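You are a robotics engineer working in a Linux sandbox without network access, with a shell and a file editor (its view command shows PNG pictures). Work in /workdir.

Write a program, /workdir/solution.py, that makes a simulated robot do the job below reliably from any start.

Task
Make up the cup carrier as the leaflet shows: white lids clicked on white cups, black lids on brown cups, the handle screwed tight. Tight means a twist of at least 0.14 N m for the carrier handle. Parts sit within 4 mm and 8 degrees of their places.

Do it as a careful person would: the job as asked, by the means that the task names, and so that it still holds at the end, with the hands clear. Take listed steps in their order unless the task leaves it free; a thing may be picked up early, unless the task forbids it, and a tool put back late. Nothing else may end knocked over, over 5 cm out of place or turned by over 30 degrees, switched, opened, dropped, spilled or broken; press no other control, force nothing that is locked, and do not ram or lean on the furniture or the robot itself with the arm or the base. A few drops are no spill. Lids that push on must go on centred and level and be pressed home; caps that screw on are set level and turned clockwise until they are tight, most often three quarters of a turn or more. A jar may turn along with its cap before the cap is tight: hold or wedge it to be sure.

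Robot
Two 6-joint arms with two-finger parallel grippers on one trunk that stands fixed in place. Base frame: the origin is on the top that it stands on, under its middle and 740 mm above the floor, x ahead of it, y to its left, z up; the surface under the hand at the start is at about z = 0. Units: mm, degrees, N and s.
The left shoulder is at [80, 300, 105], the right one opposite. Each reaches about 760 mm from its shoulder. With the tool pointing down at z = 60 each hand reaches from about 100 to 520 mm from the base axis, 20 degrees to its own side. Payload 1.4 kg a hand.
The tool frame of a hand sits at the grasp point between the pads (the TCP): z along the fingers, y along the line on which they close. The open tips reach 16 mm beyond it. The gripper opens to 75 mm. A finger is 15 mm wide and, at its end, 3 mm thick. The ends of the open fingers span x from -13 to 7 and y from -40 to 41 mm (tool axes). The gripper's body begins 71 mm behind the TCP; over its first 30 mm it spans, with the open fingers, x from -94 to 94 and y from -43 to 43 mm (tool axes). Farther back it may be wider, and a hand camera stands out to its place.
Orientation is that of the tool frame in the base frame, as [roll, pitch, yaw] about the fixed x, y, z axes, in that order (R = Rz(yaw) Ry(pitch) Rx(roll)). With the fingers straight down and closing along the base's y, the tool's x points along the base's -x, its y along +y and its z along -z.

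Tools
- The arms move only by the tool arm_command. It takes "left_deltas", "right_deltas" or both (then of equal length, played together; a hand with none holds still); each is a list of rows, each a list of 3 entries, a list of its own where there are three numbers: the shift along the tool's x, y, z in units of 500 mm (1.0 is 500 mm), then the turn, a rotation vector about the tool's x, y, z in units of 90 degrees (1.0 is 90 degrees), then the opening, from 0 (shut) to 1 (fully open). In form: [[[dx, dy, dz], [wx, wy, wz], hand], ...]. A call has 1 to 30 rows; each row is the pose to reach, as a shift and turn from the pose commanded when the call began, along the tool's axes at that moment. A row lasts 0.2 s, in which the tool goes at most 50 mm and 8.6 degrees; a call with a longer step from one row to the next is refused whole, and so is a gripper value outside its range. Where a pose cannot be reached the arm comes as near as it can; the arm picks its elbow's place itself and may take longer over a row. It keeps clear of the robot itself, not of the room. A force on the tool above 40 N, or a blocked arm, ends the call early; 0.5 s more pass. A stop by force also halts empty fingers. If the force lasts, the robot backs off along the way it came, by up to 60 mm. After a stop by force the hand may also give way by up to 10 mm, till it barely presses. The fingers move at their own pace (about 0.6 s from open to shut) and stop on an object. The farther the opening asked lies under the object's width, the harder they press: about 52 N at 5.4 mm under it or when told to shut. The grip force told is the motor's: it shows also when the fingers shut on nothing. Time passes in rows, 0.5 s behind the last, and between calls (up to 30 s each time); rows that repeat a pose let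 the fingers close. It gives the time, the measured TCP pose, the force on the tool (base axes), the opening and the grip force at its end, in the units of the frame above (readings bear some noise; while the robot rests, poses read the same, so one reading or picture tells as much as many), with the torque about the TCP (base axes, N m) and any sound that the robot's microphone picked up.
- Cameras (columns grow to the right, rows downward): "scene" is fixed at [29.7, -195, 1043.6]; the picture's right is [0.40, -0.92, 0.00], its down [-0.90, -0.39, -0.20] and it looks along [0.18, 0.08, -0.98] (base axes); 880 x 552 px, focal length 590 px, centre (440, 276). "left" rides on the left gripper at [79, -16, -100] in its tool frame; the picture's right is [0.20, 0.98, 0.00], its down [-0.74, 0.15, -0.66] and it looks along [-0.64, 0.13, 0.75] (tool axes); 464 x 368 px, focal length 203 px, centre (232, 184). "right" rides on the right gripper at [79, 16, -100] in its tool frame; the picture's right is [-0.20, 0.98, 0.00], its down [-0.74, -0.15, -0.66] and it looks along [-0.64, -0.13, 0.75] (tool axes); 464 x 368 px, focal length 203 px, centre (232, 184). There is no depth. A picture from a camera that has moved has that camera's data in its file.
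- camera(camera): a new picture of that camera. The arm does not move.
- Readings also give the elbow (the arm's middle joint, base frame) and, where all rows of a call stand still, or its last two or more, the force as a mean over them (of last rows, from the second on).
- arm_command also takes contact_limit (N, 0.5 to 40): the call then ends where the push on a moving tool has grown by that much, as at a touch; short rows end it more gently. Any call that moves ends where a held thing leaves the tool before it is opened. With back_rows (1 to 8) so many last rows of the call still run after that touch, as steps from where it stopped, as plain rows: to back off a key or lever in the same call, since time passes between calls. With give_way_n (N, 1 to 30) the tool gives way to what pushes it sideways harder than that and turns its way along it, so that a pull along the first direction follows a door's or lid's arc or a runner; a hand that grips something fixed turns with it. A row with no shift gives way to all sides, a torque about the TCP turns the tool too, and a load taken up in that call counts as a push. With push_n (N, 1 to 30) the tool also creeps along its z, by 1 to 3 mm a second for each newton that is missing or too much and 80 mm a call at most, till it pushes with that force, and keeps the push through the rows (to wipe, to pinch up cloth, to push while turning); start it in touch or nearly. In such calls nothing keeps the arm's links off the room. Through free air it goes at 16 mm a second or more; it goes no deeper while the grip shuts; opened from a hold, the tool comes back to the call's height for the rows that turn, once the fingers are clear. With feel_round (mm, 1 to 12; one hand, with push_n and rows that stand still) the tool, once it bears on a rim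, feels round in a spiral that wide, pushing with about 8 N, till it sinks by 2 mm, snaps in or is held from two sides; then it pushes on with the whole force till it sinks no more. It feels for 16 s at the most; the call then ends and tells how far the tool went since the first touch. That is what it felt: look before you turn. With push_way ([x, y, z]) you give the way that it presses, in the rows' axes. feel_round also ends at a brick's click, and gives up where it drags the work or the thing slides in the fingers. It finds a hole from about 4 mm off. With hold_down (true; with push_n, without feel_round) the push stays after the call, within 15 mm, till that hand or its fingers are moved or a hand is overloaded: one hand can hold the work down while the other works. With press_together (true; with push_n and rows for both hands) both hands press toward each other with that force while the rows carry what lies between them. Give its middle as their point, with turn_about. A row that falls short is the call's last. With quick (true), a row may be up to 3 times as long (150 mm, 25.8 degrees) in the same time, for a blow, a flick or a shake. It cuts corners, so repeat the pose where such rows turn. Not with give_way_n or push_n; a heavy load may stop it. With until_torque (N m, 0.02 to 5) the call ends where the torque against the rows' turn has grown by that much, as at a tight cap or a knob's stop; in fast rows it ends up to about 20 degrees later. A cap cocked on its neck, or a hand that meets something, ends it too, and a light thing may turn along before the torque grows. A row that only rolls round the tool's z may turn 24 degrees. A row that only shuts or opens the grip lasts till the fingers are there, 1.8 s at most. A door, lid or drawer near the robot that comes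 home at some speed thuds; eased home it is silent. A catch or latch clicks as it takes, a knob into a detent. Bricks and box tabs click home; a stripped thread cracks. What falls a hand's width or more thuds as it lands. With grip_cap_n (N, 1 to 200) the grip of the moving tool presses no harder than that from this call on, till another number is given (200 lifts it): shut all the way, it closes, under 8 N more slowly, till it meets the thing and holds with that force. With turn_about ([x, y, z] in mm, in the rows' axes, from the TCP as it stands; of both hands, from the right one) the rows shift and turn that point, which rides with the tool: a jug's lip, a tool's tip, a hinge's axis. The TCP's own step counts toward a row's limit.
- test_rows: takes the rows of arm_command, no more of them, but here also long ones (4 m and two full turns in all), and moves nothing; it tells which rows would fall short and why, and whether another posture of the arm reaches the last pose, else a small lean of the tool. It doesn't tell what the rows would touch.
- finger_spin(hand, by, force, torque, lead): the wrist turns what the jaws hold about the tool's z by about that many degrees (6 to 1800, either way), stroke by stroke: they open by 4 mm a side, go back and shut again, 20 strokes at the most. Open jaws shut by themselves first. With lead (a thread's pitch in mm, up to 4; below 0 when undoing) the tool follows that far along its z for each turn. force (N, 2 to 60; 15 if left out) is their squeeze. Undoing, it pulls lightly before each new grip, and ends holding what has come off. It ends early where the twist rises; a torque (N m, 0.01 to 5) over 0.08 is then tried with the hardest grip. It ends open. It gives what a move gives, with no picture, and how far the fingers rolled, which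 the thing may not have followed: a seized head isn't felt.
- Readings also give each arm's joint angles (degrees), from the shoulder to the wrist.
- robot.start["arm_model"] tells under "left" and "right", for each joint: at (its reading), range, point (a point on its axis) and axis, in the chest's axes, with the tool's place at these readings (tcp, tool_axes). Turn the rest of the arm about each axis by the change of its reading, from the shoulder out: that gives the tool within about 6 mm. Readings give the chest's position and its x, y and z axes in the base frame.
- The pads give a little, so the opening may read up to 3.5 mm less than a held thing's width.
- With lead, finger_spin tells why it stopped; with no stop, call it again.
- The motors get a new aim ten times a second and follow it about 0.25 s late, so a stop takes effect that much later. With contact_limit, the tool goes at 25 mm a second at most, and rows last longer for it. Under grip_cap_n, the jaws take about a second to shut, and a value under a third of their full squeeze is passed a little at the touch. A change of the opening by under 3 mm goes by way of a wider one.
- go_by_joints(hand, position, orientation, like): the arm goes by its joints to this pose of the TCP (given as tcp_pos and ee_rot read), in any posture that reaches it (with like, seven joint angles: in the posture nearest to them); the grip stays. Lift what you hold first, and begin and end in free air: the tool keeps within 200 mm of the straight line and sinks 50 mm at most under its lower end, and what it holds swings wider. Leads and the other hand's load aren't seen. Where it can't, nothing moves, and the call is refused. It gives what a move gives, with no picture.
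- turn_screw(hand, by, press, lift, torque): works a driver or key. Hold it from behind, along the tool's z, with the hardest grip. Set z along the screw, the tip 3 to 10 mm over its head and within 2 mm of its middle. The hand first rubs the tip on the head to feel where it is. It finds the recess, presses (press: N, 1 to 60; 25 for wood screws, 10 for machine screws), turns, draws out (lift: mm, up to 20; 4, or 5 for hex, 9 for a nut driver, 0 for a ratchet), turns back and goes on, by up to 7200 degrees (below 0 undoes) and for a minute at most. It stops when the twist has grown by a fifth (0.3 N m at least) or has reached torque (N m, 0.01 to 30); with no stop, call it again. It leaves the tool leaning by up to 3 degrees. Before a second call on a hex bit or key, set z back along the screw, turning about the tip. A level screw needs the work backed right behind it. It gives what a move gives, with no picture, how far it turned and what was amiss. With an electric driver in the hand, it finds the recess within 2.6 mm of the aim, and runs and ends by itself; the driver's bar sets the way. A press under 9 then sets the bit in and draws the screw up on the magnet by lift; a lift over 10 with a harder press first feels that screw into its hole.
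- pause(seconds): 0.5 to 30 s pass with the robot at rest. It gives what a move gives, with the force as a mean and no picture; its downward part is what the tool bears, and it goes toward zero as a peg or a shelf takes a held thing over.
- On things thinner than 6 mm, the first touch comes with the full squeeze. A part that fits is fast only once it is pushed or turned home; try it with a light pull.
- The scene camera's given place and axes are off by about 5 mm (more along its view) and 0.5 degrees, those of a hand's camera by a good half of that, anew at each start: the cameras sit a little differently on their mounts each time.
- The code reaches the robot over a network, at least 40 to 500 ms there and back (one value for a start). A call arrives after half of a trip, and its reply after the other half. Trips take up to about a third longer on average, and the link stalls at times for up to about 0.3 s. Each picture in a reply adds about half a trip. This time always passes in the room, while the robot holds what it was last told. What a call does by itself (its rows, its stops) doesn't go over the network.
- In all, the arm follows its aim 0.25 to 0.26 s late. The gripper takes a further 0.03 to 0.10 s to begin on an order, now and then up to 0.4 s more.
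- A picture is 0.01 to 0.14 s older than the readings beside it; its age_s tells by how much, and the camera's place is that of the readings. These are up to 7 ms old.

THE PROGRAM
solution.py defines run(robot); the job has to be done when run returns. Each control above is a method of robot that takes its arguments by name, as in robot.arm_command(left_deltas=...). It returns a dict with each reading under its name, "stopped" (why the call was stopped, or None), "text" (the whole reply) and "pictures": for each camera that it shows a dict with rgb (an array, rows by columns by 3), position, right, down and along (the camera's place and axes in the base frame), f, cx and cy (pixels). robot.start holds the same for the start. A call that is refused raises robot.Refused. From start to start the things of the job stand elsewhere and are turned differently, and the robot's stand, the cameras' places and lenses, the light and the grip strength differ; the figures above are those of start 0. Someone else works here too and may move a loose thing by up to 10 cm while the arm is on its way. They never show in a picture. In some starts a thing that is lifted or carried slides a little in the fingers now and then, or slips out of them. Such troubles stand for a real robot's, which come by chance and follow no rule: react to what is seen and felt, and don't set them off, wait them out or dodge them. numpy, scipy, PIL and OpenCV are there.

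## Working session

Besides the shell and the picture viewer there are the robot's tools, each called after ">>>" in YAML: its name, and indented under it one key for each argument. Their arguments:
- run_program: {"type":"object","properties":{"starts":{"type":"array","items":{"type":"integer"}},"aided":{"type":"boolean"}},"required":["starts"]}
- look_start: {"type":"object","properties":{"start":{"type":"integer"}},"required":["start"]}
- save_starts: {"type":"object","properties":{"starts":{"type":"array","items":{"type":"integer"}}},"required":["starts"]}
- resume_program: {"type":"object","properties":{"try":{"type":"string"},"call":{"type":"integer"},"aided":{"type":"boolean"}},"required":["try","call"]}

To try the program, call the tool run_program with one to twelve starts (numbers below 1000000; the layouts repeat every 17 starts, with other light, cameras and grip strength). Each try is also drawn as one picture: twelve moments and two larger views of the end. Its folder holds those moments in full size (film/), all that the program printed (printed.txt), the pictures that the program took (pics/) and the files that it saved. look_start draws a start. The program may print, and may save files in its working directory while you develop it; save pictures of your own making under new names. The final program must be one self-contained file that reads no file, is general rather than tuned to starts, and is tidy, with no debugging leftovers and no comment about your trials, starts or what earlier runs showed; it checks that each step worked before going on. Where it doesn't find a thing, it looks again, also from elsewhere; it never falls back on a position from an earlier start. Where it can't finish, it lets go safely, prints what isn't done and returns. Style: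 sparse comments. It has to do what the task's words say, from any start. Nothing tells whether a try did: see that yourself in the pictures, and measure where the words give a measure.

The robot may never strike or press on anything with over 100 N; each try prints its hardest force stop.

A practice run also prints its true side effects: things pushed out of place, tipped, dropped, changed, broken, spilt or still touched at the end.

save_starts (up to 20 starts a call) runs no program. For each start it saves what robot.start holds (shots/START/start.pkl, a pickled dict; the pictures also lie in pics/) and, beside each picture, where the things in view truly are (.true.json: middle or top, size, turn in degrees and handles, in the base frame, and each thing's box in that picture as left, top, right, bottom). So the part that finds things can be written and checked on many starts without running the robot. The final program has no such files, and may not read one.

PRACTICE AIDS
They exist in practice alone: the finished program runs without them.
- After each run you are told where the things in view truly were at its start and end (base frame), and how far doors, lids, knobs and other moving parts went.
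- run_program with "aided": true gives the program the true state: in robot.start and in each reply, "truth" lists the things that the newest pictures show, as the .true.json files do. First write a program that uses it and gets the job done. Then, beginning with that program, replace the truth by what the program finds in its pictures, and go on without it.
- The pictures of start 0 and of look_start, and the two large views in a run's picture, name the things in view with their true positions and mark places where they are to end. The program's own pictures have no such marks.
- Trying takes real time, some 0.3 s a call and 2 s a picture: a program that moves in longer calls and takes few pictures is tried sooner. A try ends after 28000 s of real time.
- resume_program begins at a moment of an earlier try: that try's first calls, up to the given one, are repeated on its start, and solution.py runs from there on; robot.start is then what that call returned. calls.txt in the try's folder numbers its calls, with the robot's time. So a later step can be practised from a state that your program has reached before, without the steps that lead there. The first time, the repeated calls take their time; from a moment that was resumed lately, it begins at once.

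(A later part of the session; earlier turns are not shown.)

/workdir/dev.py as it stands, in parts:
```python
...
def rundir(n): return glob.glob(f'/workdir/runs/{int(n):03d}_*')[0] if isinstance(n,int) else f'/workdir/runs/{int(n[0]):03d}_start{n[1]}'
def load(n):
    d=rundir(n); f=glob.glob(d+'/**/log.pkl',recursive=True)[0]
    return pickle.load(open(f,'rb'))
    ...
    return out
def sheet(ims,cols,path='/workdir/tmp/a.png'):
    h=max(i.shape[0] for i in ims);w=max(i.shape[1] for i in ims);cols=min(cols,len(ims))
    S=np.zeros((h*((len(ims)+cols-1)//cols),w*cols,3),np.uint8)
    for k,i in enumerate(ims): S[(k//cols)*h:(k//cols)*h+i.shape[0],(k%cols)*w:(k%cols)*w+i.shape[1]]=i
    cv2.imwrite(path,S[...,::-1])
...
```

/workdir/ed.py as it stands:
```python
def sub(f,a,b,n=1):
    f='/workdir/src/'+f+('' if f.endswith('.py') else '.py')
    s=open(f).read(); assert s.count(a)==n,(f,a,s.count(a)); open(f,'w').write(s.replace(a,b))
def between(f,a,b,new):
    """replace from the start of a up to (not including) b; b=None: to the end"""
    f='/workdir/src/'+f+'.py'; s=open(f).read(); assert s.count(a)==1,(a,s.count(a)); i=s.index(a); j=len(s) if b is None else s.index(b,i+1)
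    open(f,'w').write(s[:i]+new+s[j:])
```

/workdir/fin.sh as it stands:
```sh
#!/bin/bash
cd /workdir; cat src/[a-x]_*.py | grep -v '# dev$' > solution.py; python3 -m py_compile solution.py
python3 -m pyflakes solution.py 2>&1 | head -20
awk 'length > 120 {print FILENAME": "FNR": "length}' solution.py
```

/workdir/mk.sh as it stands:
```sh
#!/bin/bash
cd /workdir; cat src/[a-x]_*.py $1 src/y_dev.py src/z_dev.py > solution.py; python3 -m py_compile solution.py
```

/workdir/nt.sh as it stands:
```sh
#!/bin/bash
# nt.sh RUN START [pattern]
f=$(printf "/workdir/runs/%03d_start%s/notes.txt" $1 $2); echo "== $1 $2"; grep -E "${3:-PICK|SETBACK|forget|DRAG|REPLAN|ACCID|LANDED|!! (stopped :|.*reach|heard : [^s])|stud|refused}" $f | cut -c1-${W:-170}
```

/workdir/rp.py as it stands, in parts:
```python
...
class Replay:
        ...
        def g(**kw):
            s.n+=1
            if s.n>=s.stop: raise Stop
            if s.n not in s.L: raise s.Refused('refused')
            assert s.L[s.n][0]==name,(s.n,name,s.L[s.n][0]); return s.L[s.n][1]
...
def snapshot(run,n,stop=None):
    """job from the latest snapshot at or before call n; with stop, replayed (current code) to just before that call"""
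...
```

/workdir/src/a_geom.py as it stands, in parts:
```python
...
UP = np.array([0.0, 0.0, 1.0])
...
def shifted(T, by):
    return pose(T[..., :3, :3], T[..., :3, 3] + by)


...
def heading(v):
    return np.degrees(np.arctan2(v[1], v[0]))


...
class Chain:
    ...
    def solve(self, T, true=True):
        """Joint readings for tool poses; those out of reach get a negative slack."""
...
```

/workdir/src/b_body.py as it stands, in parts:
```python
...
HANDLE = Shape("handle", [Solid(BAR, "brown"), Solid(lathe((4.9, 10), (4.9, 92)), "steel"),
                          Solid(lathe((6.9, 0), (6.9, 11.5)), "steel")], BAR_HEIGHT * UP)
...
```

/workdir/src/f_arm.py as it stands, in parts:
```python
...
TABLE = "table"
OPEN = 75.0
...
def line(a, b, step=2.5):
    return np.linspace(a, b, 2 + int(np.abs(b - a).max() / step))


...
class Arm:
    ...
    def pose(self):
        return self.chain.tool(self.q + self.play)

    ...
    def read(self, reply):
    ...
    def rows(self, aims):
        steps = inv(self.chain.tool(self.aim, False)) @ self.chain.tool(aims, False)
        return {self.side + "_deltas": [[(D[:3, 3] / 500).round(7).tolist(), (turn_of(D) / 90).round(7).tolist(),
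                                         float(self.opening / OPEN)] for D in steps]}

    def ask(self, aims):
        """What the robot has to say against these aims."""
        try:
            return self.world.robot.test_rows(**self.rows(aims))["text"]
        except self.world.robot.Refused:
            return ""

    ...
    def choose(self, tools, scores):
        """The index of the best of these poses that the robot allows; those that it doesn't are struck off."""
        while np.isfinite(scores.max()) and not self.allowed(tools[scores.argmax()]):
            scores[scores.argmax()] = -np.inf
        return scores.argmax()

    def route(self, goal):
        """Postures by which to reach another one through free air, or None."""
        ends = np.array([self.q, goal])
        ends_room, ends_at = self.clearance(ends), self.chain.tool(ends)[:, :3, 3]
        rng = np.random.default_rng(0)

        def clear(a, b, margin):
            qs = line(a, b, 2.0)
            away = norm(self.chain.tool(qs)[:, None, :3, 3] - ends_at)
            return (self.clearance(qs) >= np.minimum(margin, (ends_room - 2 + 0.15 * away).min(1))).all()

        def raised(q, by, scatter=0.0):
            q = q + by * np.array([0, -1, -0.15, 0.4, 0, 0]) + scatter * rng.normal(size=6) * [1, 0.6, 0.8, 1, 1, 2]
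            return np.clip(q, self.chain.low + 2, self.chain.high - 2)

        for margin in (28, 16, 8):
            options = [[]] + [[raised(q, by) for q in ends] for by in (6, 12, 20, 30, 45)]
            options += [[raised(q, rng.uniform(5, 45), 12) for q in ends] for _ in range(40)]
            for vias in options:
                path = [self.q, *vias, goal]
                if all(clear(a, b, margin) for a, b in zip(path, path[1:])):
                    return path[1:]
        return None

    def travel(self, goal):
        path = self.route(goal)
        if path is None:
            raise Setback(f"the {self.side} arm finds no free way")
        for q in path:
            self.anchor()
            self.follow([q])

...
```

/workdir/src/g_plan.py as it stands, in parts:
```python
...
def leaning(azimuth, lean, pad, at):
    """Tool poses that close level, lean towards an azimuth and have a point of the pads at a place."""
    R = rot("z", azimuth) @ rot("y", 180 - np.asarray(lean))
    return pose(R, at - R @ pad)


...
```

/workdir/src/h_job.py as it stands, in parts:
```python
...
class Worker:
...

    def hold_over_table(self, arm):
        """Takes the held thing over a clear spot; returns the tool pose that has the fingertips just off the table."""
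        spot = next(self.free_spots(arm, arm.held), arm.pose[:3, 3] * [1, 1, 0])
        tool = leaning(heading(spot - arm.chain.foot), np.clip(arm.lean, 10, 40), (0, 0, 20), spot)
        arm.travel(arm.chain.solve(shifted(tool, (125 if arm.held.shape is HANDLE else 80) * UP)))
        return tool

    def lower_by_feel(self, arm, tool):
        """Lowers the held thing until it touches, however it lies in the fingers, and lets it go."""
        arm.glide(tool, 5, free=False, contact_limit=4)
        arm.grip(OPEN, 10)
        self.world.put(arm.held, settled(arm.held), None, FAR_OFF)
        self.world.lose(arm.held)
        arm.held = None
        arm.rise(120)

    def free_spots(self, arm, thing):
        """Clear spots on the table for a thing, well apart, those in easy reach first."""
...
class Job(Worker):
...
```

View /workdir/runs/033_start126/film.png

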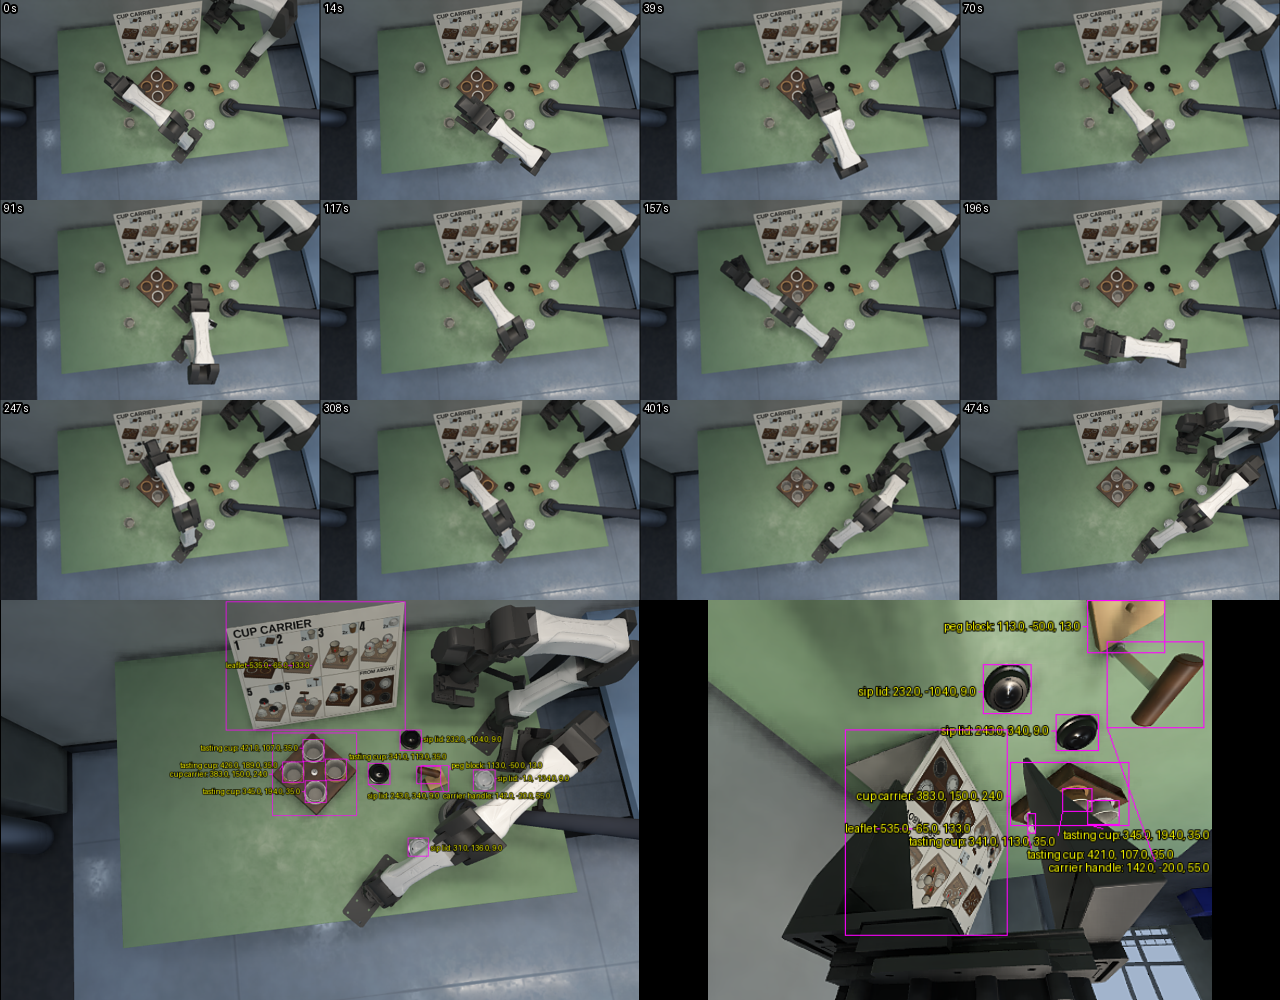

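```bash
cd /workdir; python3 - <<'E'
from ed import *
between('h_job','    def hold_over_table(self, arm):','    def lower_by_feel','''    def hold_over_table(self, arm):
        """Takes the held thing over a clear spot; returns the tool pose that has the fingertips just off the table."""
        spots = np.array([arm.pose[:3, 3] * [1, 1, 0], *itertools.islice(self.free_spots(arm, arm.held), 6)])
        tools = leaning(heading((spots - arm.chain.foot).T), np.clip(arm.lean, 10, 40), (0, 0, 20), spots)
        height = 125 if arm.held.shape is HANDLE else 80
        score = arm.rate(tools, OPEN, (TABLE,), height) - np.abs(arm.chain.solve(tools)[:, 0]) / 20
        tool = tools[arm.choose(tools, score)]
        arm.travel(arm.chain.solve(shifted(tool, height * UP)))
        return tool

''')
sub('f_arm','''        def raised(q, by, scatter=0.0):
''','''        def refused(path):
            qs = np.vstack([line(a, b, 1.0) for a, b in zip(path, path[1:])])
            return self.adrift and "body" in self.ask(qs[np.linspace(1, len(qs) - 1, 28).astype(int)])

        def raised(q, by, scatter=0.0):
''')
sub('f_arm','''            options += [[raised(q, rng.uniform(5, 45), 12) for q in ends] for _ in range(40)]
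''','''            options += [[raised(q, rng.uniform(0, 45), 12) for q in ends] for _ in range(50)]
''')
sub('f_arm','''for a, b in zip(path, path[1:])):
                    return path[1:]''','''for a, b in zip(path, path[1:])) and not refused(path):
                    return path[1:]''')
E
cat > tmp/acc5.py <<'E'

Worker.get_clear = lambda s, a: None
_places = Job.places
Job.places = lambda self: _places(self)[:6]
E
./mk.sh tmp/acc5.py; cat > tmp/t12.py <<'E'
exec(open('/workdir/rp.py').read())
Arm.travel=lambda s,g:print('   route',s.route(g) is not None,g.round()); Arm.allowed=lambda s,t:True
_r=Arm.rate
def rate(s,*a,**k): r=_r(s,*a,**k); print('  ',r.round(1)); return r
Arm.rate=rate
for s in (119,120,121,126):
    for f in sorted(glob.glob(rundir((33,s))+'/back*.pkl'))[:4]:
        j=snapshot((33,s),int(f[-8:-4]))
        if j.main.held: print(s,j.main.held.shape.name); print('  ',j.hold_over_table(j.main)[:3,3].round())
E
python3 tmp/t12.py
```

```text
119 cup
   [-4.3 -2.5 -2.6 -2.5 -2.6 -3.  -3.6]
   route True [-13.  12.  96.  57.   1.   1.]
   [ 395. -379.   19.]
119 lid
   [-2.3 -2.4 -2.2 -2.4 -2.7 -2.4 -3.6]
   route True [-18.   5. 105.  56.   1.   1.]
   [ 355. -398.   19.]
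119 lid
   [-5.2 -3.2 -2.5 -2.6 -3.  -2.4 -inf]
   route True [-13.  17.  90.  63.   1.   1.]
   [ 397. -379.   20.]
119 handle
   [-5.9 -5.4 -2.3 -inf -2.3 -2.5 -2.3]
   route True [-13.  -2. 106.  47.   1.   1.]
   [ 390. -378.   17.]
120 cup
   [-5.4 -2.2 -5.9 -2.7 -2.5 -2.8 -2.3]
   route True [-6. 14. 93. 56.  1. -2.]
   [ 415. -339.   19.]
120 lid
   [-2.3 -2.4 -3.9 -2.4 -2.  -2.9 -2.3]
   route True [-16.  19.  89.  46.   1.  -2.]
   [ 461. -421.   18.]
120 lid
   [-4.  -2.5 -2.4 -3.  -2.3 -2.5 -3.1]
   route True [-12.  21.  84.  64.   1.  -2.]
   [ 417. -379.   20.]
120 handle
   [ -inf  -4.1  -4.1 -13.3  -inf  -3.7  -4.8]
   route True [-23. -12. 118.  33.   1.  -2.]
   [ 368. -435.   15.]
121 cup
   [-inf -4.  -inf -3.8 -inf -9.2 -inf]
   route True [65. 22. 82. 63.  1.  5.]
   [219.  37.  20.]
121 lid
   [ -2.4  -2.1  -2.2 -13.   -2.5  -2.6  -2.6]
   route True [-12.  16.  91.  55.   2.   5.]
   [ 415. -379.   19.]
121 lid
   [-3.2 -2.4 -2.6 -9.1 -2.4 -2.9 -2.3]
   route True [ -8.   3. 107.  58.   2.   5.]
   [ 337. -340.   20.]
121 handle
   [-3.  -6.8 -2.5 -2.1 -7.3 -2.2 -2.3]
   route True [ 5. 23. 74. 56.  1.  5.]
   [ 492. -261.   18.]
126 cup
   [-inf -6.8 -3.7 -4.1 -inf -inf -5.2]
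   route True [ 35.   4. 114.  25.  -0.   2.]
   [389. 533.  15.]
126 lid
   [-inf -inf -2.1 -2.  -inf -2.1 -2. ]
   route True [  7.   1. 111.  46.   0.   2.]
   [392. 339.  18.]
126 lid
   [-inf -inf -2.2 -inf -2.1 -2.1 -2.1]Traceback (most recent call last):
  File "/workdir/tmp/t12.py", line 9, in <module>
    if j.main.held: print(s,j.main.held.shape.name); print('  ',j.hold_over_table(j.main)[:3,3].round())
                                                                ~~~~~~~~~~~~~~~~~^^^^^^^^
  File "cur", line 1772, in hold_over_table
  File "/workdir/tmp/t12.py", line 2, in <lambda>
    Arm.travel=lambda s,g:print('   route',s.route(g) is not None,g.round()); Arm.allowed=lambda s,t:True
                                           ~~~~~~~^^^
  File "cur", line 1405, in route
  File "cur", line 1394, in refused
  File "cur", line 1185, in ask
  File "<string>", line 20, in g
AssertionError: (271, 'test_rows', 'arm_command')
```

>>> resume_program:
  try: "033_start126"
  call: 278
  aided: true

```text
start 126: the program ran to its end; ended at 920 s after 257 calls; force stops 0; side effects: none; picture: runs/034_start126/film.png
truly, at the start (base frame, mm): cup carrier middle [383.0, 150.0, 24.0], turned 86.0 degrees; tasting cup middle [152.0, 169.0, 29.0], turned 31.0 degrees; tasting cup middle [530.0, 250.0, 29.0], turned -40.0 degrees; tasting cup middle [695.0, 264.0, 29.0], turned -98.0 degrees; tasting cup middle [373.0, 399.0, 29.0], turned 163.0 degrees; sip lid middle [31.0, 136.0, 9.0], turned 133.0 degrees; sip lid middle [243.0, 34.0, 9.0], turned -170.0 degrees; sip lid middle [53.0, -130.0, 9.0], turned -177.0 degrees; sip lid middle [232.0, -104.0, 9.0], turned -54.0 degrees; carrier handle middle [142.0, -20.0, 55.0], turned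 24.0 degrees; leaflet middle [535.0, -65.0, 133.0], turned -132.0 degrees; peg block middle [113.0, -50.0, 13.0], turned -119.0 degrees
truly, at the end (base frame, mm): cup carrier middle [383.0, 150.0, 24.0], turned 86.0 degrees; tasting cup middle [345.0, 194.0, 35.0], turned 24.0 degrees; tasting cup middle [341.0, 113.0, 35.0], turned -78.0 degrees; tasting cup middle [421.0, 107.0, 35.0], turned -83.0 degrees; tasting cup middle [426.0, 189.0, 35.0], turned 98.0 degrees; sip lid middle [421.0, 107.0, 67.0], turned 162.0 degrees; sip lid middle [243.0, 34.0, 9.0], turned -170.0 degrees; sip lid middle [345.0, 194.0, 67.0], turned -160.0 degrees; sip lid middle [232.0, -104.0, 9.0], turned -54.0 degrees; carrier handle middle [142.0, -20.0, 55.0], turned 24.0 degrees; peg block middle [113.0, -50.0, 13.0], turned -119.0 degrees; leaflet middle [535.0, -65.0, 133.0], turned -132.0 degrees
Looking again: the left arm stopped: out of reach
The carrier is made up.
cpu 114
```

```bash
cd /workdir; python3 - <<'E'
from ed import *
sub('h_job','np.array([arm.pose[:3, 3] * [1, 1, 0], *itertools.islice(self.free_spots(arm, arm.held), 6)])','np.array([*itertools.islice(self.free_spots(arm, arm.held), 6), arm.pose[:3, 3] * [1, 1, 0]])')
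E
./fin.sh; ./mk.sh; rm -rf old/src_035; cp -r src old/src_035; for s in 111 112 113 118 122; do W=150 ./nt.sh 32 $s "SETBACK|DRAG|REPLAN"; done
```

```text
python3.13: No module named pyflakes
== 32 111
[135] SETBACK a cup is not where it was [('cup', 'missed', 1)]
[244] SETBACK the right arm stopped: stopped in row 6 (right hand): the held thing left the tool; the commanded pose is now the measured one []
== 32 112
[43] SETBACK a cup is not where it was []
[308] SETBACK the right arm stopped: stopped in row 10 (right hand): the held thing left the tool; the commanded pose is now the measured one []
[363] DRAG lid [ 670.9 -537.8   16.8] [-77.3  20.7   0. ] 0 49 15
[385] SETBACK a lid is not where it was []
[443] SETBACK a lid is not where it was []
== 32 113
[199] SETBACK the right arm stopped: stopped in row 5 (right hand): the held thing left the tool; the commanded pose is now the measured one []
[374] SETBACK a handle is not where it was []
== 32 118
[93] SETBACK the right arm stopped: stopped in row 6 (right hand): the held thing left the tool; the commanded pose is now the measured one []
[310] SETBACK the right arm stopped: stopped in row 11 (right hand): the held thing left the tool; the commanded pose is now the measured one []
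== 32 122
[214] SETBACK the right arm stopped: stopped in row 15 (right hand): the held thing left the tool; the commanded pose is now the measured one []
[271] SETBACK a lid is not where it was []
[360] DRAG lid [ 677.3 -574.4   -0.2] [-69.3  40.    0. ] 31 61 45
```

>>> run_program:
  starts: [204,205,206,207,208,209,210,211,212,213,214,215]
  aided: true

```text
start 204: the program ran to its end; ended at 1250 s after 563 calls; force stops 0; side effects: none; picture: runs/035_start204/film.png
truly, at the start (base frame, mm): cup carrier middle [268.0, -162.0, 24.0], turned 64.0 degrees; tasting cup middle [112.0, -67.0, 29.0], turned -27.0 degrees; tasting cup middle [50.0, 89.0, 29.0], turned 94.0 degrees; tasting cup middle [428.0, -91.0, 29.0], turned 165.0 degrees; tasting cup middle [348.0, -16.0, 29.0], turned -47.0 degrees; sip lid middle [484.0, -459.0, 9.0], turned 70.0 degrees; sip lid middle [428.0, -264.0, 9.0], turned -9.0 degrees; sip lid middle [292.0, -407.0, 9.0], turned -21.0 degrees; sip lid middle [602.0, -269.0, 9.0], turned 57.0 degrees; carrier handle middle [497.0, -168.0, 55.0], turned 6.0 degrees; peg block middle [583.0, -392.0, 13.0], turned -45.0 degrees; leaflet middle [522.0, 77.0, 133.0], turned -47.0 degrees
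truly, at the end (base frame, mm): cup carrier middle [270.0, -162.0, 24.0], turned 62.0 degrees; tasting cup middle [253.0, -106.0, 35.0], turned -44.0 degrees; tasting cup middle [214.0, -180.0, 35.0], turned 82.0 degrees; tasting cup middle [288.0, -217.0, 35.0], turned 169.0 degrees; tasting cup middle [326.0, -145.0, 35.0], turned -80.0 degrees; sip lid middle [288.0, -217.0, 67.0], turned 114.0 degrees; sip lid middle [326.0, -145.0, 67.0], turned 33.0 degrees; sip lid middle [253.0, -106.0, 67.0], turned 30.0 degrees; sip lid middle [214.0, -180.0, 67.0], turned 68.0 degrees; carrier handle middle [270.0, -162.0, 94.0], turned 45.0 degrees; leaflet middle [522.0, 77.0, 133.0], turned -47.0 degrees; peg block middle [583.0, -392.0, 13.0], turned -45.0 degrees
The carrier is made up.
cpu 96

start 205: the program ran to its end; ended at 861 s after 524 calls; force stops 0; side effects: none; picture: runs/035_start205/film.png
truly, at the start (base frame, mm): cup carrier middle [320.0, -214.0, 24.0], turned -44.0 degrees; tasting cup middle [208.0, -118.0, 29.0], turned 101.0 degrees; tasting cup middle [132.0, 70.0, 29.0], turned -86.0 degrees; tasting cup middle [292.0, -34.0, 29.0], turned -131.0 degrees; tasting cup middle [206.0, 16.0, 29.0], turned 20.0 degrees; sip lid middle [491.0, -235.0, 9.0], turned 138.0 degrees; sip lid middle [260.0, -377.0, 9.0], turned -177.0 degrees; sip lid middle [477.0, -427.0, 9.0], turned 94.0 degrees; sip lid middle [643.0, -290.0, 9.0], turned -108.0 degrees; carrier handle middle [579.0, -452.0, 55.0], turned 54.0 degrees; peg block middle [556.0, -504.0, 13.0], turned -66.0 degrees; leaflet middle [464.0, 41.0, 133.0], turned -45.0 degrees
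truly, at the end (base frame, mm): cup carrier middle [324.0, -210.0, 24.0], turned -48.0 degrees; tasting cup middle [267.0, -207.0, 35.0], turned 0.0 degrees; tasting cup middle [327.0, -151.0, 35.0], turned 155.0 degrees; tasting cup middle [380.0, -213.0, 35.0], turned -152.0 degrees; tasting cup middle [320.0, -268.0, 35.0], turned -47.0 degrees; sip lid middle [380.0, -213.0, 67.0], turned 171.0 degrees; sip lid middle [327.0, -151.0, 67.0], turned -138.0 degrees; sip lid middle [267.0, -207.0, 67.0], turned 116.0 degrees; sip lid middle [320.0, -268.0, 67.0], turned -118.0 degrees; carrier handle middle [324.0, -210.0, 94.0], turned 116.0 degrees; leaflet middle [464.0, 41.0, 133.0], turned -45.0 degrees; peg block middle [556.0, -504.0, 13.0], turned -66.0 degrees
The carrier is made up.
cpu 60

start 206: the program ran to its end; ended at 967 s after 546 calls; force stops 0; side effects: none; picture: runs/035_start206/film.png
truly, at the start (base frame, mm): cup carrier middle [251.0, -155.0, 24.0], turned -116.0 degrees; tasting cup middle [81.0, -80.0, 29.0], turned -150.0 degrees; tasting cup middle [353.0, 46.0, 29.0], turned 31.0 degrees; tasting cup middle [50.0, 104.0, 29.0], turned 134.0 degrees; tasting cup middle [144.0, -23.0, 29.0], turned -28.0 degrees; sip lid middle [519.0, -158.0, 9.0], turned 4.0 degrees; sip lid middle [287.0, -347.0, 9.0], turned -49.0 degrees; sip lid middle [450.0, -444.0, 9.0], turned -123.0 degrees; sip lid middle [669.0, -137.0, 9.0], turned 114.0 degrees; carrier handle middle [477.0, -205.0, 55.0], turned -116.0 degrees; peg block middle [583.0, -392.0, 13.0], turned -45.0 degrees; leaflet middle [513.0, 111.0, 133.0], turned -42.0 degrees
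truly, at the end (base frame, mm): cup carrier middle [250.0, -156.0, 24.0], turned -117.0 degrees; tasting cup middle [232.0, -100.0, 35.0], turned 139.0 degrees; tasting cup middle [305.0, -137.0, 35.0], turned -7.0 degrees; tasting cup middle [268.0, -211.0, 35.0], turned 49.0 degrees; sip lid middle [268.0, -211.0, 67.0], turned -1.0 degrees; sip lid middle [305.0, -137.0, 67.0], turned 5.0 degrees; sip lid middle [232.0, -100.0, 67.0], turned -71.0 degrees; sip lid middle [195.0, -174.0, 67.0], turned 83.0 degrees; carrier handle middle [250.0, -156.0, 94.0], turned -118.0 degrees; leaflet middle [513.0, 111.0, 133.0], turned -42.0 degrees; peg block middle [583.0, -392.0, 13.0], turned -45.0 degrees
The carrier is made up.
cpu 61

start 207: the program ran to its end; ended at 1021 s after 602 calls; force stops 0; side effects: none; picture: runs/035_start207/film.png
truly, at the start (base frame, mm): cup carrier middle [472.0, -232.0, 24.0], turned -39.0 degrees; tasting cup middle [376.0, -112.0, 29.0], turned -37.0 degrees; tasting cup middle [274.0, -96.0, 29.0], turned 94.0 degrees; tasting cup middle [281.0, 49.0, 29.0], turned 6.0 degrees; tasting cup middle [125.0, -26.0, 29.0], turned 159.0 degrees; sip lid middle [249.0, -429.0, 9.0], turned 146.0 degrees; sip lid middle [680.0, -574.0, 9.0], turned -43.0 degrees; sip lid middle [599.0, -370.0, 9.0], turned 100.0 degrees; sip lid middle [266.0, -285.0, 9.0], turned 107.0 degrees; carrier handle middle [641.0, -339.0, 55.0], turned -145.0 degrees; leaflet middle [562.0, 16.0, 133.0], turned -43.0 degrees
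truly, at the end (base frame, mm): cup carrier middle [480.0, -235.0, 24.0], turned -42.0 degrees; tasting cup middle [538.0, -232.0, 35.0], turned -29.0 degrees; tasting cup middle [478.0, -177.0, 35.0], turned 40.0 degrees; tasting cup middle [422.0, -238.0, 35.0], turned -58.0 degrees; tasting cup middle [483.0, -293.0, 35.0], turned 124.0 degrees; sip lid middle [422.0, -238.0, 67.0], turned -161.0 degrees; sip lid middle [483.0, -293.0, 67.0], turned -31.0 degrees; sip lid middle [538.0, -232.0, 67.0], turned 63.0 degrees; sip lid middle [478.0, -177.0, 67.0], turned 143.0 degrees; carrier handle middle [480.0, -235.0, 94.0], turned -151.0 degrees; leaflet middle [562.0, 16.0, 133.0], turned -43.0 degrees
The carrier is made up.
cpu 57

start 208: the program ran to its end; ended at 1136 s after 666 calls; force stops 0; side effects: none; picture: runs/035_start208/film.png
truly, at the start (base frame, mm): cup carrier middle [340.0, -162.0, 24.0], turned -144.0 degrees; tasting cup middle [228.0, -320.0, 29.0], turned 11.0 degrees; tasting cup middle [294.0, 67.0, 29.0], turned -9.0 degrees; tasting cup middle [210.0, 117.0, 29.0], turned 95.0 degrees; tasting cup middle [133.0, -99.0, 29.0], turned -81.0 degrees; sip lid middle [473.0, -248.0, 9.0], turned -162.0 degrees; sip lid middle [754.0, -467.0, 9.0], turned -129.0 degrees; sip lid middle [525.0, -396.0, 9.0], turned 168.0 degrees; sip lid middle [281.0, -396.0, 9.0], turned 154.0 degrees; carrier handle middle [696.0, -303.0, 55.0], turned -58.0 degrees; peg block middle [662.0, -327.0, 13.0], turned -37.0 degrees; leaflet middle [523.0, 57.0, 133.0], turned -45.0 degrees
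truly, at the end (base frame, mm): cup carrier middle [418.0, -136.0, 24.0], turned -149.0 degrees; tasting cup middle [405.0, -191.0, 35.0], turned 75.0 degrees; tasting cup middle [474.0, -150.0, 35.0], turned -74.0 degrees; tasting cup middle [433.0, -80.0, 35.0], turned 20.0 degrees; tasting cup middle [363.0, -122.0, 35.0], turned -69.0 degrees; sip lid middle [405.0, -191.0, 67.0], turned -126.0 degrees; sip lid middle [363.0, -122.0, 67.0], turned -121.0 degrees; sip lid middle [433.0, -80.0, 67.0], turned 177.0 degrees; sip lid middle [474.0, -150.0, 67.0], turned 173.0 degrees; carrier handle middle [418.0, -136.0, 94.0], turned -50.0 degrees; leaflet middle [523.0, 57.0, 133.0], turned -45.0 degrees
Looking again: a carrier is not where it was
Looking again: something is in the right hand's way
The carrier is made up.
cpu 72

start 209: the program ran to its end; ended at 983 s after 527 calls; force stops 0; side effects: none; picture: runs/035_start209/film.png
truly, at the start (base frame, mm): cup carrier middle [299.0, -285.0, 24.0], turned 55.0 degrees; tasting cup middle [313.0, -71.0, 29.0], turned 162.0 degrees; tasting cup middle [305.0, 171.0, 29.0], turned -104.0 degrees; tasting cup middle [456.0, -182.0, 29.0], turned -97.0 degrees; tasting cup middle [225.0, -123.0, 29.0], turned 24.0 degrees; sip lid middle [603.0, -264.0, 9.0], turned -73.0 degrees; sip lid middle [421.0, -421.0, 9.0], turned -158.0 degrees; sip lid middle [528.0, -368.0, 9.0], turned -43.0 degrees; sip lid middle [638.0, -534.0, 9.0], turned -18.0 degrees; carrier handle middle [603.0, -328.0, 55.0], turned -32.0 degrees; peg block middle [619.0, -428.0, 13.0], turned -45.0 degrees; leaflet middle [599.0, 9.0, 133.0], turned -38.0 degrees
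truly, at the end (base frame, mm): cup carrier middle [301.0, -285.0, 24.0], turned 54.0 degrees; tasting cup middle [292.0, -227.0, 35.0], turned 125.0 degrees; tasting cup middle [245.0, -294.0, 35.0], turned 145.0 degrees; tasting cup middle [311.0, -342.0, 35.0], turned -132.0 degrees; tasting cup middle [359.0, -276.0, 35.0], turned -39.0 degrees; sip lid middle [311.0, -342.0, 67.0], turned -14.0 degrees; sip lid middle [359.0, -276.0, 67.0], turned -157.0 degrees; sip lid middle [292.0, -227.0, 67.0], turned -69.0 degrees; sip lid middle [245.0, -294.0, 67.0], turned -23.0 degrees; carrier handle middle [301.0, -285.0, 94.0], turned 14.0 degrees; peg block middle [619.0, -428.0, 13.0], turned -45.0 degrees
The carrier is made up.
cpu 61

start 210: the program ran to its end; ended at 1104 s after 565 calls; force stops 0; side effects: none; picture: runs/035_start210/film.png
truly, at the start (base frame, mm): cup carrier middle [283.0, -290.0, 24.0], turned 79.0 degrees; tasting cup middle [351.0, -100.0, 29.0], turned -27.0 degrees; tasting cup middle [235.0, -12.0, 29.0], turned -173.0 degrees; tasting cup middle [221.0, -126.0, 29.0], turned -40.0 degrees; tasting cup middle [127.0, 35.0, 29.0], turned 170.0 degrees; sip lid middle [436.0, -155.0, 9.0], turned 172.0 degrees; sip lid middle [491.0, -243.0, 9.0], turned 62.0 degrees; sip lid middle [548.0, -501.0, 9.0], turned 44.0 degrees; sip lid middle [443.0, -416.0, 9.0], turned 141.0 degrees; carrier handle middle [579.0, -567.0, 9.0], turned -9.0 degrees; peg block middle [619.0, -428.0, 13.0], turned -45.0 degrees; leaflet middle [539.0, 70.0, 133.0], turned -51.0 degrees
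truly, at the end (base frame, mm): cup carrier middle [283.0, -291.0, 24.0], turned 77.0 degrees; tasting cup middle [314.0, -339.0, 35.0], turned -64.0 degrees; tasting cup middle [333.0, -260.0, 35.0], turned 175.0 degrees; tasting cup middle [252.0, -241.0, 35.0], turned -128.0 degrees; sip lid middle [252.0, -241.0, 67.0], turned -171.0 degrees; sip lid middle [234.0, -321.0, 67.0], turned 36.0 degrees; sip lid middle [314.0, -339.0, 67.0], turned 9.0 degrees; sip lid middle [333.0, -260.0, 67.0], turned 166.0 degrees; carrier handle middle [283.0, -291.0, 94.0], turned 123.0 degrees; leaflet middle [539.0, 70.0, 133.0], turned -51.0 degrees; peg block middle [619.0, -428.0, 13.0], turned -45.0 degrees
The carrier is made up.
cpu 80

start 211: the program ran to its end; ended at 1145 s after 832 calls; force stops 0; side effects: none; picture: runs/035_start211/film.png
truly, at the start (base frame, mm): cup carrier middle [383.0, 150.0, 24.0], turned 86.0 degrees; tasting cup middle [152.0, 169.0, 29.0], turned 31.0 degrees; tasting cup middle [530.0, 250.0, 29.0], turned -40.0 degrees; tasting cup middle [695.0, 264.0, 29.0], turned -98.0 degrees; tasting cup middle [373.0, 399.0, 29.0], turned 163.0 degrees; sip lid middle [31.0, 136.0, 9.0], turned 133.0 degrees; sip lid middle [243.0, 34.0, 9.0], turned -170.0 degrees; sip lid middle [53.0, -130.0, 9.0], turned -177.0 degrees; sip lid middle [232.0, -104.0, 9.0], turned -54.0 degrees; carrier handle middle [142.0, -20.0, 55.0], turned 24.0 degrees; leaflet middle [535.0, -65.0, 133.0], turned -132.0 degrees; peg block middle [113.0, -50.0, 13.0], turned -119.0 degrees
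truly, at the end (base frame, mm): cup carrier middle [384.0, 152.0, 24.0], turned 85.0 degrees; tasting cup middle [347.0, 196.0, 35.0], turned 21.0 degrees; tasting cup middle [340.0, 113.0, 35.0], turned -77.0 degrees; tasting cup middle [422.0, 106.0, 35.0], turned -47.0 degrees; tasting cup middle [429.0, 189.0, 35.0], turned 103.0 degrees; sip lid middle [422.0, 106.0, 67.0], turned 160.0 degrees; sip lid middle [340.0, 113.0, 67.0], turned 165.0 degrees; sip lid middle [347.0, 196.0, 67.0], turned 170.0 degrees; sip lid middle [429.0, 189.0, 67.0], turned 0.0 degrees; carrier handle middle [384.0, 152.0, 94.0], turned 80.0 degrees; peg block middle [113.0, -50.0, 13.0], turned -119.0 degrees; leaflet middle [535.0, -65.0, 133.0], turned -132.0 degrees
Looking again: the left arm stopped: out of reach
The carrier is made up.
cpu 66

start 212: the program ran to its end; ended at 1144 s after 569 calls; force stops 0; side effects: none; picture: runs/035_start212/film.png
truly, at the start (base frame, mm): cup carrier middle [369.0, -173.0, 24.0], turned 166.0 degrees; tasting cup middle [225.0, -347.0, 29.0], turned 160.0 degrees; tasting cup middle [141.0, -200.0, 29.0], turned -63.0 degrees; tasting cup middle [220.0, 16.0, 29.0], turned -176.0 degrees; tasting cup middle [133.0, -54.0, 29.0], turned 47.0 degrees; sip lid middle [527.0, -252.0, 9.0], turned -30.0 degrees; sip lid middle [344.0, -480.0, 9.0], turned 89.0 degrees; sip lid middle [453.0, -601.0, 9.0], turned -43.0 degrees; sip lid middle [503.0, -368.0, 9.0], turned -70.0 degrees; carrier handle middle [437.0, -488.0, 55.0], turned 50.0 degrees; leaflet middle [545.0, 8.0, 133.0], turned -38.0 degrees; peg block middle [583.0, -463.0, 13.0], turned -45.0 degrees
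truly, at the end (base frame, mm): cup carrier middle [373.0, -168.0, 24.0], turned 160.0 degrees; tasting cup middle [427.0, -144.0, 35.0], turned -116.0 degrees; tasting cup middle [399.0, -221.0, 35.0], turned -57.0 degrees; tasting cup middle [322.0, -192.0, 35.0], turned 142.0 degrees; tasting cup middle [350.0, -115.0, 35.0], turned 6.0 degrees; sip lid middle [427.0, -144.0, 67.0], turned -8.0 degrees; sip lid middle [399.0, -221.0, 67.0], turned -164.0 degrees; sip lid middle [322.0, -192.0, 67.0], turned 9.0 degrees; sip lid middle [350.0, -115.0, 67.0], turned -50.0 degrees; carrier handle middle [373.0, -168.0, 94.0], turned 133.0 degrees; peg block middle [583.0, -463.0, 13.0], turned -45.0 degrees; leaflet middle [545.0, 8.0, 133.0], turned -38.0 degrees
Looking again: a lid is not where it was
Looking again: the right arm stopped: stopped in row 11 (right hand): the held thing left the tool; the commanded pose is now the measured one
The carrier is made up.
cpu 64

start 213: the program ran to its end; ended at 917 s after 518 calls; force stops 0; side effects: none; picture: runs/035_start213/film.png
truly, at the start (base frame, mm): cup carrier middle [299.0, -174.0, 24.0], turned -152.0 degrees; tasting cup middle [158.0, -93.0, 29.0], turned 104.0 degrees; tasting cup middle [306.0, 36.0, 29.0], turned 19.0 degrees; tasting cup middle [203.0, 131.0, 29.0], turned -80.0 degrees; tasting cup middle [148.0, 23.0, 29.0], turned 115.0 degrees; sip lid middle [481.0, -131.0, 9.0], turned -28.0 degrees; sip lid middle [558.0, -223.0, 9.0], turned 128.0 degrees; sip lid middle [396.0, -9.0, 9.0], turned -122.0 degrees; sip lid middle [413.0, -482.0, 9.0], turned -28.0 degrees; carrier handle middle [487.0, -274.0, 55.0], turned -54.0 degrees; peg block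 middle [548.0, -357.0, 13.0], turned -45.0 degrees; leaflet middle [527.0, 72.0, 133.0], turned -45.0 degrees
truly, at the end (base frame, mm): cup carrier middle [301.0, -174.0, 24.0], turned -155.0 degrees; tasting cup middle [322.0, -119.0, 35.0], turned 38.0 degrees; tasting cup middle [248.0, -154.0, 35.0], turned 28.0 degrees; tasting cup middle [281.0, -229.0, 35.0], turned -144.0 degrees; tasting cup middle [355.0, -194.0, 35.0], turned 21.0 degrees; sip lid middle [322.0, -119.0, 67.0], turned 49.0 degrees; sip lid middle [248.0, -154.0, 67.0], turned -177.0 degrees; sip lid middle [281.0, -229.0, 67.0], turned -156.0 degrees; sip lid middle [355.0, -194.0, 67.0], turned -10.0 degrees; carrier handle middle [301.0, -174.0, 94.0], turned -46.0 degrees; peg block middle [548.0, -357.0, 13.0], turned -45.0 degrees; leaflet middle [527.0, 72.0, 133.0], turned -45.0 degrees
The carrier is made up.
cpu 56

start 214: the program ran to its end; ended at 995 s after 590 calls; force stops 0; side effects: none; picture: runs/035_start214/film.png
truly, at the start (base frame, mm): cup carrier middle [252.0, -192.0, 24.0], turned 152.0 degrees; tasting cup middle [312.0, -39.0, 29.0], turned 132.0 degrees; tasting cup middle [231.0, 27.0, 29.0], turned 135.0 degrees; tasting cup middle [403.0, 132.0, 29.0], turned 95.0 degrees; tasting cup middle [163.0, 95.0, 29.0], turned 49.0 degrees; sip lid middle [603.0, -301.0, 9.0], turned 65.0 degrees; sip lid middle [608.0, -550.0, 9.0], turned -12.0 degrees; sip lid middle [518.0, -375.0, 9.0], turned 143.0 degrees; sip lid middle [429.0, -243.0, 9.0], turned 40.0 degrees; carrier handle middle [484.0, -288.0, 55.0], turned 65.0 degrees; peg block middle [619.0, -428.0, 13.0], turned -45.0 degrees; leaflet middle [658.0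, -55.0, 133.0], turned -44.0 degrees
truly, at the end (base frame, mm): cup carrier middle [254.0, -189.0, 24.0], turned 148.0 degrees; tasting cup middle [198.0, -201.0, 35.0], turned 92.0 degrees; tasting cup middle [267.0, -245.0, 35.0], turned 77.0 degrees; tasting cup middle [310.0, -176.0, 35.0], turned 108.0 degrees; tasting cup middle [240.0, -131.0, 35.0], turned -35.0 degrees; sip lid middle [310.0, -176.0, 67.0], turned 36.0 degrees; sip lid middle [240.0, -131.0, 67.0], turned 39.0 degrees; sip lid middle [198.0, -201.0, 67.0], turned 171.0 degrees; sip lid middle [267.0, -245.0, 67.0], turned -52.0 degrees; carrier handle middle [254.0, -189.0, 94.0], turned 132.0 degrees; peg block middle [619.0, -428.0, 13.0], turned -45.0 degrees
The carrier is made up.
cpu 60

start 215: the program ran to its end; ended at 1252 s after 665 calls; force stops 0; side effects: none; picture: runs/035_start215/film.png
truly, at the start (base frame, mm): cup carrier middle [323.0, -219.0, 24.0], turned -44.0 degrees; tasting cup middle [148.0, -188.0, 29.0], turned -177.0 degrees; tasting cup middle [428.0, -123.0, 29.0], turned 133.0 degrees; tasting cup middle [183.0, -80.0, 29.0], turned -40.0 degrees; tasting cup middle [266.0, 72.0, 29.0], turned 61.0 degrees; sip lid middle [551.0, -251.0, 9.0], turned 55.0 degrees; sip lid middle [420.0, -345.0, 9.0], turned -7.0 degrees; sip lid middle [428.0, -464.0, 9.0], turned -175.0 degrees; sip lid middle [489.0, -313.0, 9.0], turned -47.0 degrees; carrier handle middle [412.0, -356.0, 22.0], turned 9.0 degrees; peg block middle [583.0, -463.0, 13.0], turned -45.0 degrees; leaflet middle [586.0, -36.0, 133.0], turned -52.0 degrees
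truly, at the end (base frame, mm): cup carrier middle [326.0, -219.0, 24.0], turned -48.0 degrees; tasting cup middle [385.0, -221.0, 35.0], turned -155.0 degrees; tasting cup middle [324.0, -278.0, 35.0], turned 105.0 degrees; tasting cup middle [269.0, -217.0, 35.0], turned -84.0 degrees; tasting cup middle [330.0, -161.0, 35.0], turned 7.0 degrees; sip lid middle [385.0, -221.0, 67.0], turned 37.0 degrees; sip lid middle [324.0, -278.0, 67.0], turned 42.0 degrees; sip lid middle [269.0, -217.0, 67.0], turned -116.0 degrees; sip lid middle [330.0, -161.0, 67.0], turned -70.0 degrees; carrier handle middle [326.0, -219.0, 94.0], turned -63.0 degrees; peg block middle [583.0, -463.0, 13.0], turned -45.0 degrees; leaflet middle [586.0, -36.0, 133.0], turned -52.0 degrees
Looking again: a handle is not where it was
Looking again: the right arm stopped: stopped in row 10 (right hand): the held thing left the tool; the commanded pose is now the measured one
The carrier is made up.
cpu 130
```

```bash
cd /workdir; cat > tmp/tw.py <<'E'
exec(open('/workdir/dev.py').read())
for a in sys.argv[1:]:
    run=tuple(map(int,a.split('_'))); L=load(run); rows=[]
    for n,name,kw,o in L:
        if name!='arm_command' or not o.get('truth'): continue
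        s='left' if 'left_deltas' in kw else 'right'
        h=[t for t in o['truth'] if t['name']=='carrier handle']; c=[t for t in o['truth'] if t['name']=='cup carrier']
        if h and c and h[0]['centre'][2]<=95 and h[0]['centre'][2]>90 and o[s+'_grasp_force']>30: rows.append((n,(h[0]['yaw']-c[0]['yaw']+180)%360-180,o[s+'_torque'][2]))
    print(a,' '.join('%d:%d'%(r[1],r[2]*100) for r in rows[-34:]))
E
python3 tmp/tw.py 30_109 35_211 30_106 35_208 30_108 35_210; W=200 ./nt.sh 35 208 "settle|SETBACK|PICK|DRAG" | grep -B7 -A3 "way"; cat > tmp/ends.py <<'E'
import sys,glob,cv2,numpy as np
ims=[]
for d in sorted(sum([glob.glob('/workdir/runs/%s_start*'%a) for a in sys.argv[1:]],[])):
    im=cv2.imread(d+'/film.png'); h,w=im.shape[:2]
    fs=sorted(glob.glob(d+'/pics/*.png')+glob.glob(d+'/pics/*.jpg'),key=lambda f:int(f.split('/')[-1].split('_')[0]))
    p=cv2.imread(fs[-1])[::-1,::-1]; p=cv2.resize(np.ascontiguousarray(p[110:,40:424]),None,fx=.72,fy=.72,interpolation=cv2.INTER_AREA)
    cv2.putText(p,d.split('start')[-1],(3,16),0,.55,(0,255,255),2); ims.append(p)
while len(ims)%6: ims.append(ims[0]*0)
cv2.imwrite('/workdir/tmp/a.png',np.vstack([np.hstack(ims[i:i+6]) for i in range(0,len(ims),6)]))
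E
python3 tmp/ends.py 035; ls runs/035_start204/film | head -20
```

```text
30_109 30:9 24:12 24:10 24:14 24:15 24:-1 24:2 24:0 24:1 22:13 22:16 22:12 22:15 20:19 20:20 20:20 20:17 17:17 17:20 17:21 17:15 14:20 14:23 14:20 14:22 11:26 11:23 11:20 11:26 8:25 8:28 8:23 8:24 8:2
35_211 125:2 111:4 98:4 83:5 81:3 81:-1 81:-3 81:0 81:0 67:3 53:7 39:2 25:2 11:9 11:8 11:4 11:6 -2:14 -2:17 -2:17 -2:20 -5:23 -5:19 -5:17 -5:23 -5:4 -4:-5 -4:-5 -4:-4 -5:24 -5:27 -5:25 -5:25 -5:2
30_106 -169:5 177:4 162:3 149:2 135:2 122:14 122:10 122:11 122:10 119:15 119:12 119:10 119:5 117:11 117:16 117:14 117:15 113:19 113:20 113:19 113:15 111:20 111:17 111:16 111:19 108:19 108:21 108:22 108:17 105:23 105:26 105:25 105:28 105:7
35_208 -167:-3 -167:5 -167:4 -167:1 179:4 165:5 151:3 137:4 123:4 110:14 110:17 110:15 110:14 107:19 107:19 107:21 107:22 104:21 104:21 104:18 104:22 101:22 101:23 101:26 101:25 98:24 98:24 98:21 98:20 99:47 99:46 99:49 99:52 99:3
30_108 122:5 110:6 110:2 110:4 110:-1 110:-5 96:5 82:1 68:1 55:18 55:13 55:11 55:12 52:20 52:14 52:20 52:16 49:18 49:21 49:19 49:17 47:22 47:22 47:20 47:26 44:24 44:22 44:26 44:23 41:27 41:26 41:28 41:28 41:0
35_210 -165:10 -165:6 -165:5 -165:8 -179:5 167:9 153:3 139:3 125:5 111:4 97:5 83:6 69:5 56:17 56:13 56:14 56:14 53:15 53:18 53:18 53:21 51:20 51:24 51:23 51:24 48:24 48:23 48:22 48:25 45:25 45:28 45:30 45:22 46:-2
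[220]    settle 2 [0.5 0.7 1.6]
[230] PICK right lid white [ 472.1 -244.8   -0.1] 0.06 w 60 lean 10.04 -10.34
[242]    settle 4 [-0.3  1.3 -1.4]
[268] PICK right lid black [ 280.  -393.2   -0.1] 0.0 w 60 lean 15.0 -7.99
[298] DRAG lid [ 752.5 -463.3   -0. ] [-77.3  20.7   0. ] 31 64 75
[306]    settle 2 [ 1.8 -0.3  3.3]
[307]    settle 3 [ 1.8 -1.4  5.2]
[307] SETBACK something is in the right hand's way []
[326] DRAG lid [ 749.7 -462.3   -0. ] [-77.3  20.7   0. ] 31 64 75
[335]    settle 2 [-0.2 -0.1  2. ]
[339]    settle 2 [-2.2 -0.3 -4.4]
00_0s.png
01_20s.png
02_96s.png
03_151s.png
04_229s.png
05_318s.png
06_396s.png
07_550s.png
08_754s.png
09_936s.png
10_1096s.png
11_1250s.png
```

View /workdir/tmp/a.png

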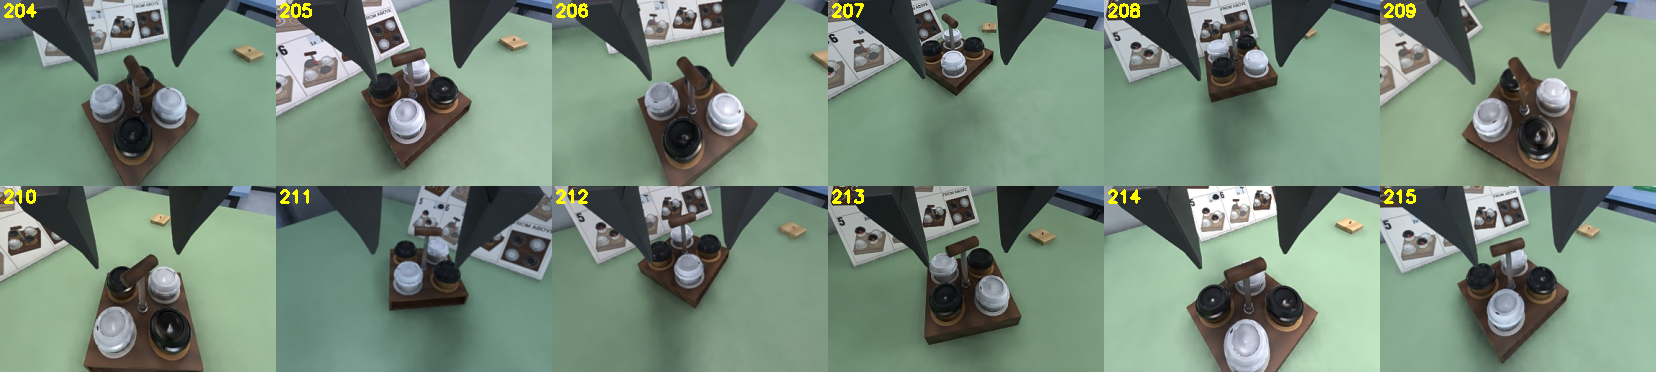

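```bash
cd /workdir && cat fin.sh && ./fin.sh && wc solution.py && python3 -c "import solution" && grep -n "truth\|open(\|imwrite\|\.save\|pickle\|DEV\|debug" solution.py; ls; ls src
```

```text
#!/bin/bash
cd /workdir; cat src/[a-x]_*.py | grep -v '# dev$' > solution.py; python3 -m py_compile solution.py
python3 -m pyflakes solution.py 2>&1 | head -20
awk 'length > 120 {print FILENAME": "FNR": "length}' solution.py
python3.13: No module named pyflakes
  2148  12428 105169 solution.py
568:        before = kept = self.save()
576:                least, kept = quality, self.save()
585:        states, change = self.save()[1], np.zeros(len(self.cov))
886:        before = self.belief.save()
1068:            before, verdicts, qualities = world.belief.save(), [], [0.7]
__pycache__
cl.py
dev.py
ed.py
fin.sh
mk.sh
nt.sh
old
ov.py
pics
rp.py
runs
shots
solution.py
src
start0
tmp
tr.py
a_geom.py
b_body.py
c_view.py
d_world.py
e_scene.py
f_arm.py
g_plan.py
h_job.py
y_dev.py
z_dev.py
```

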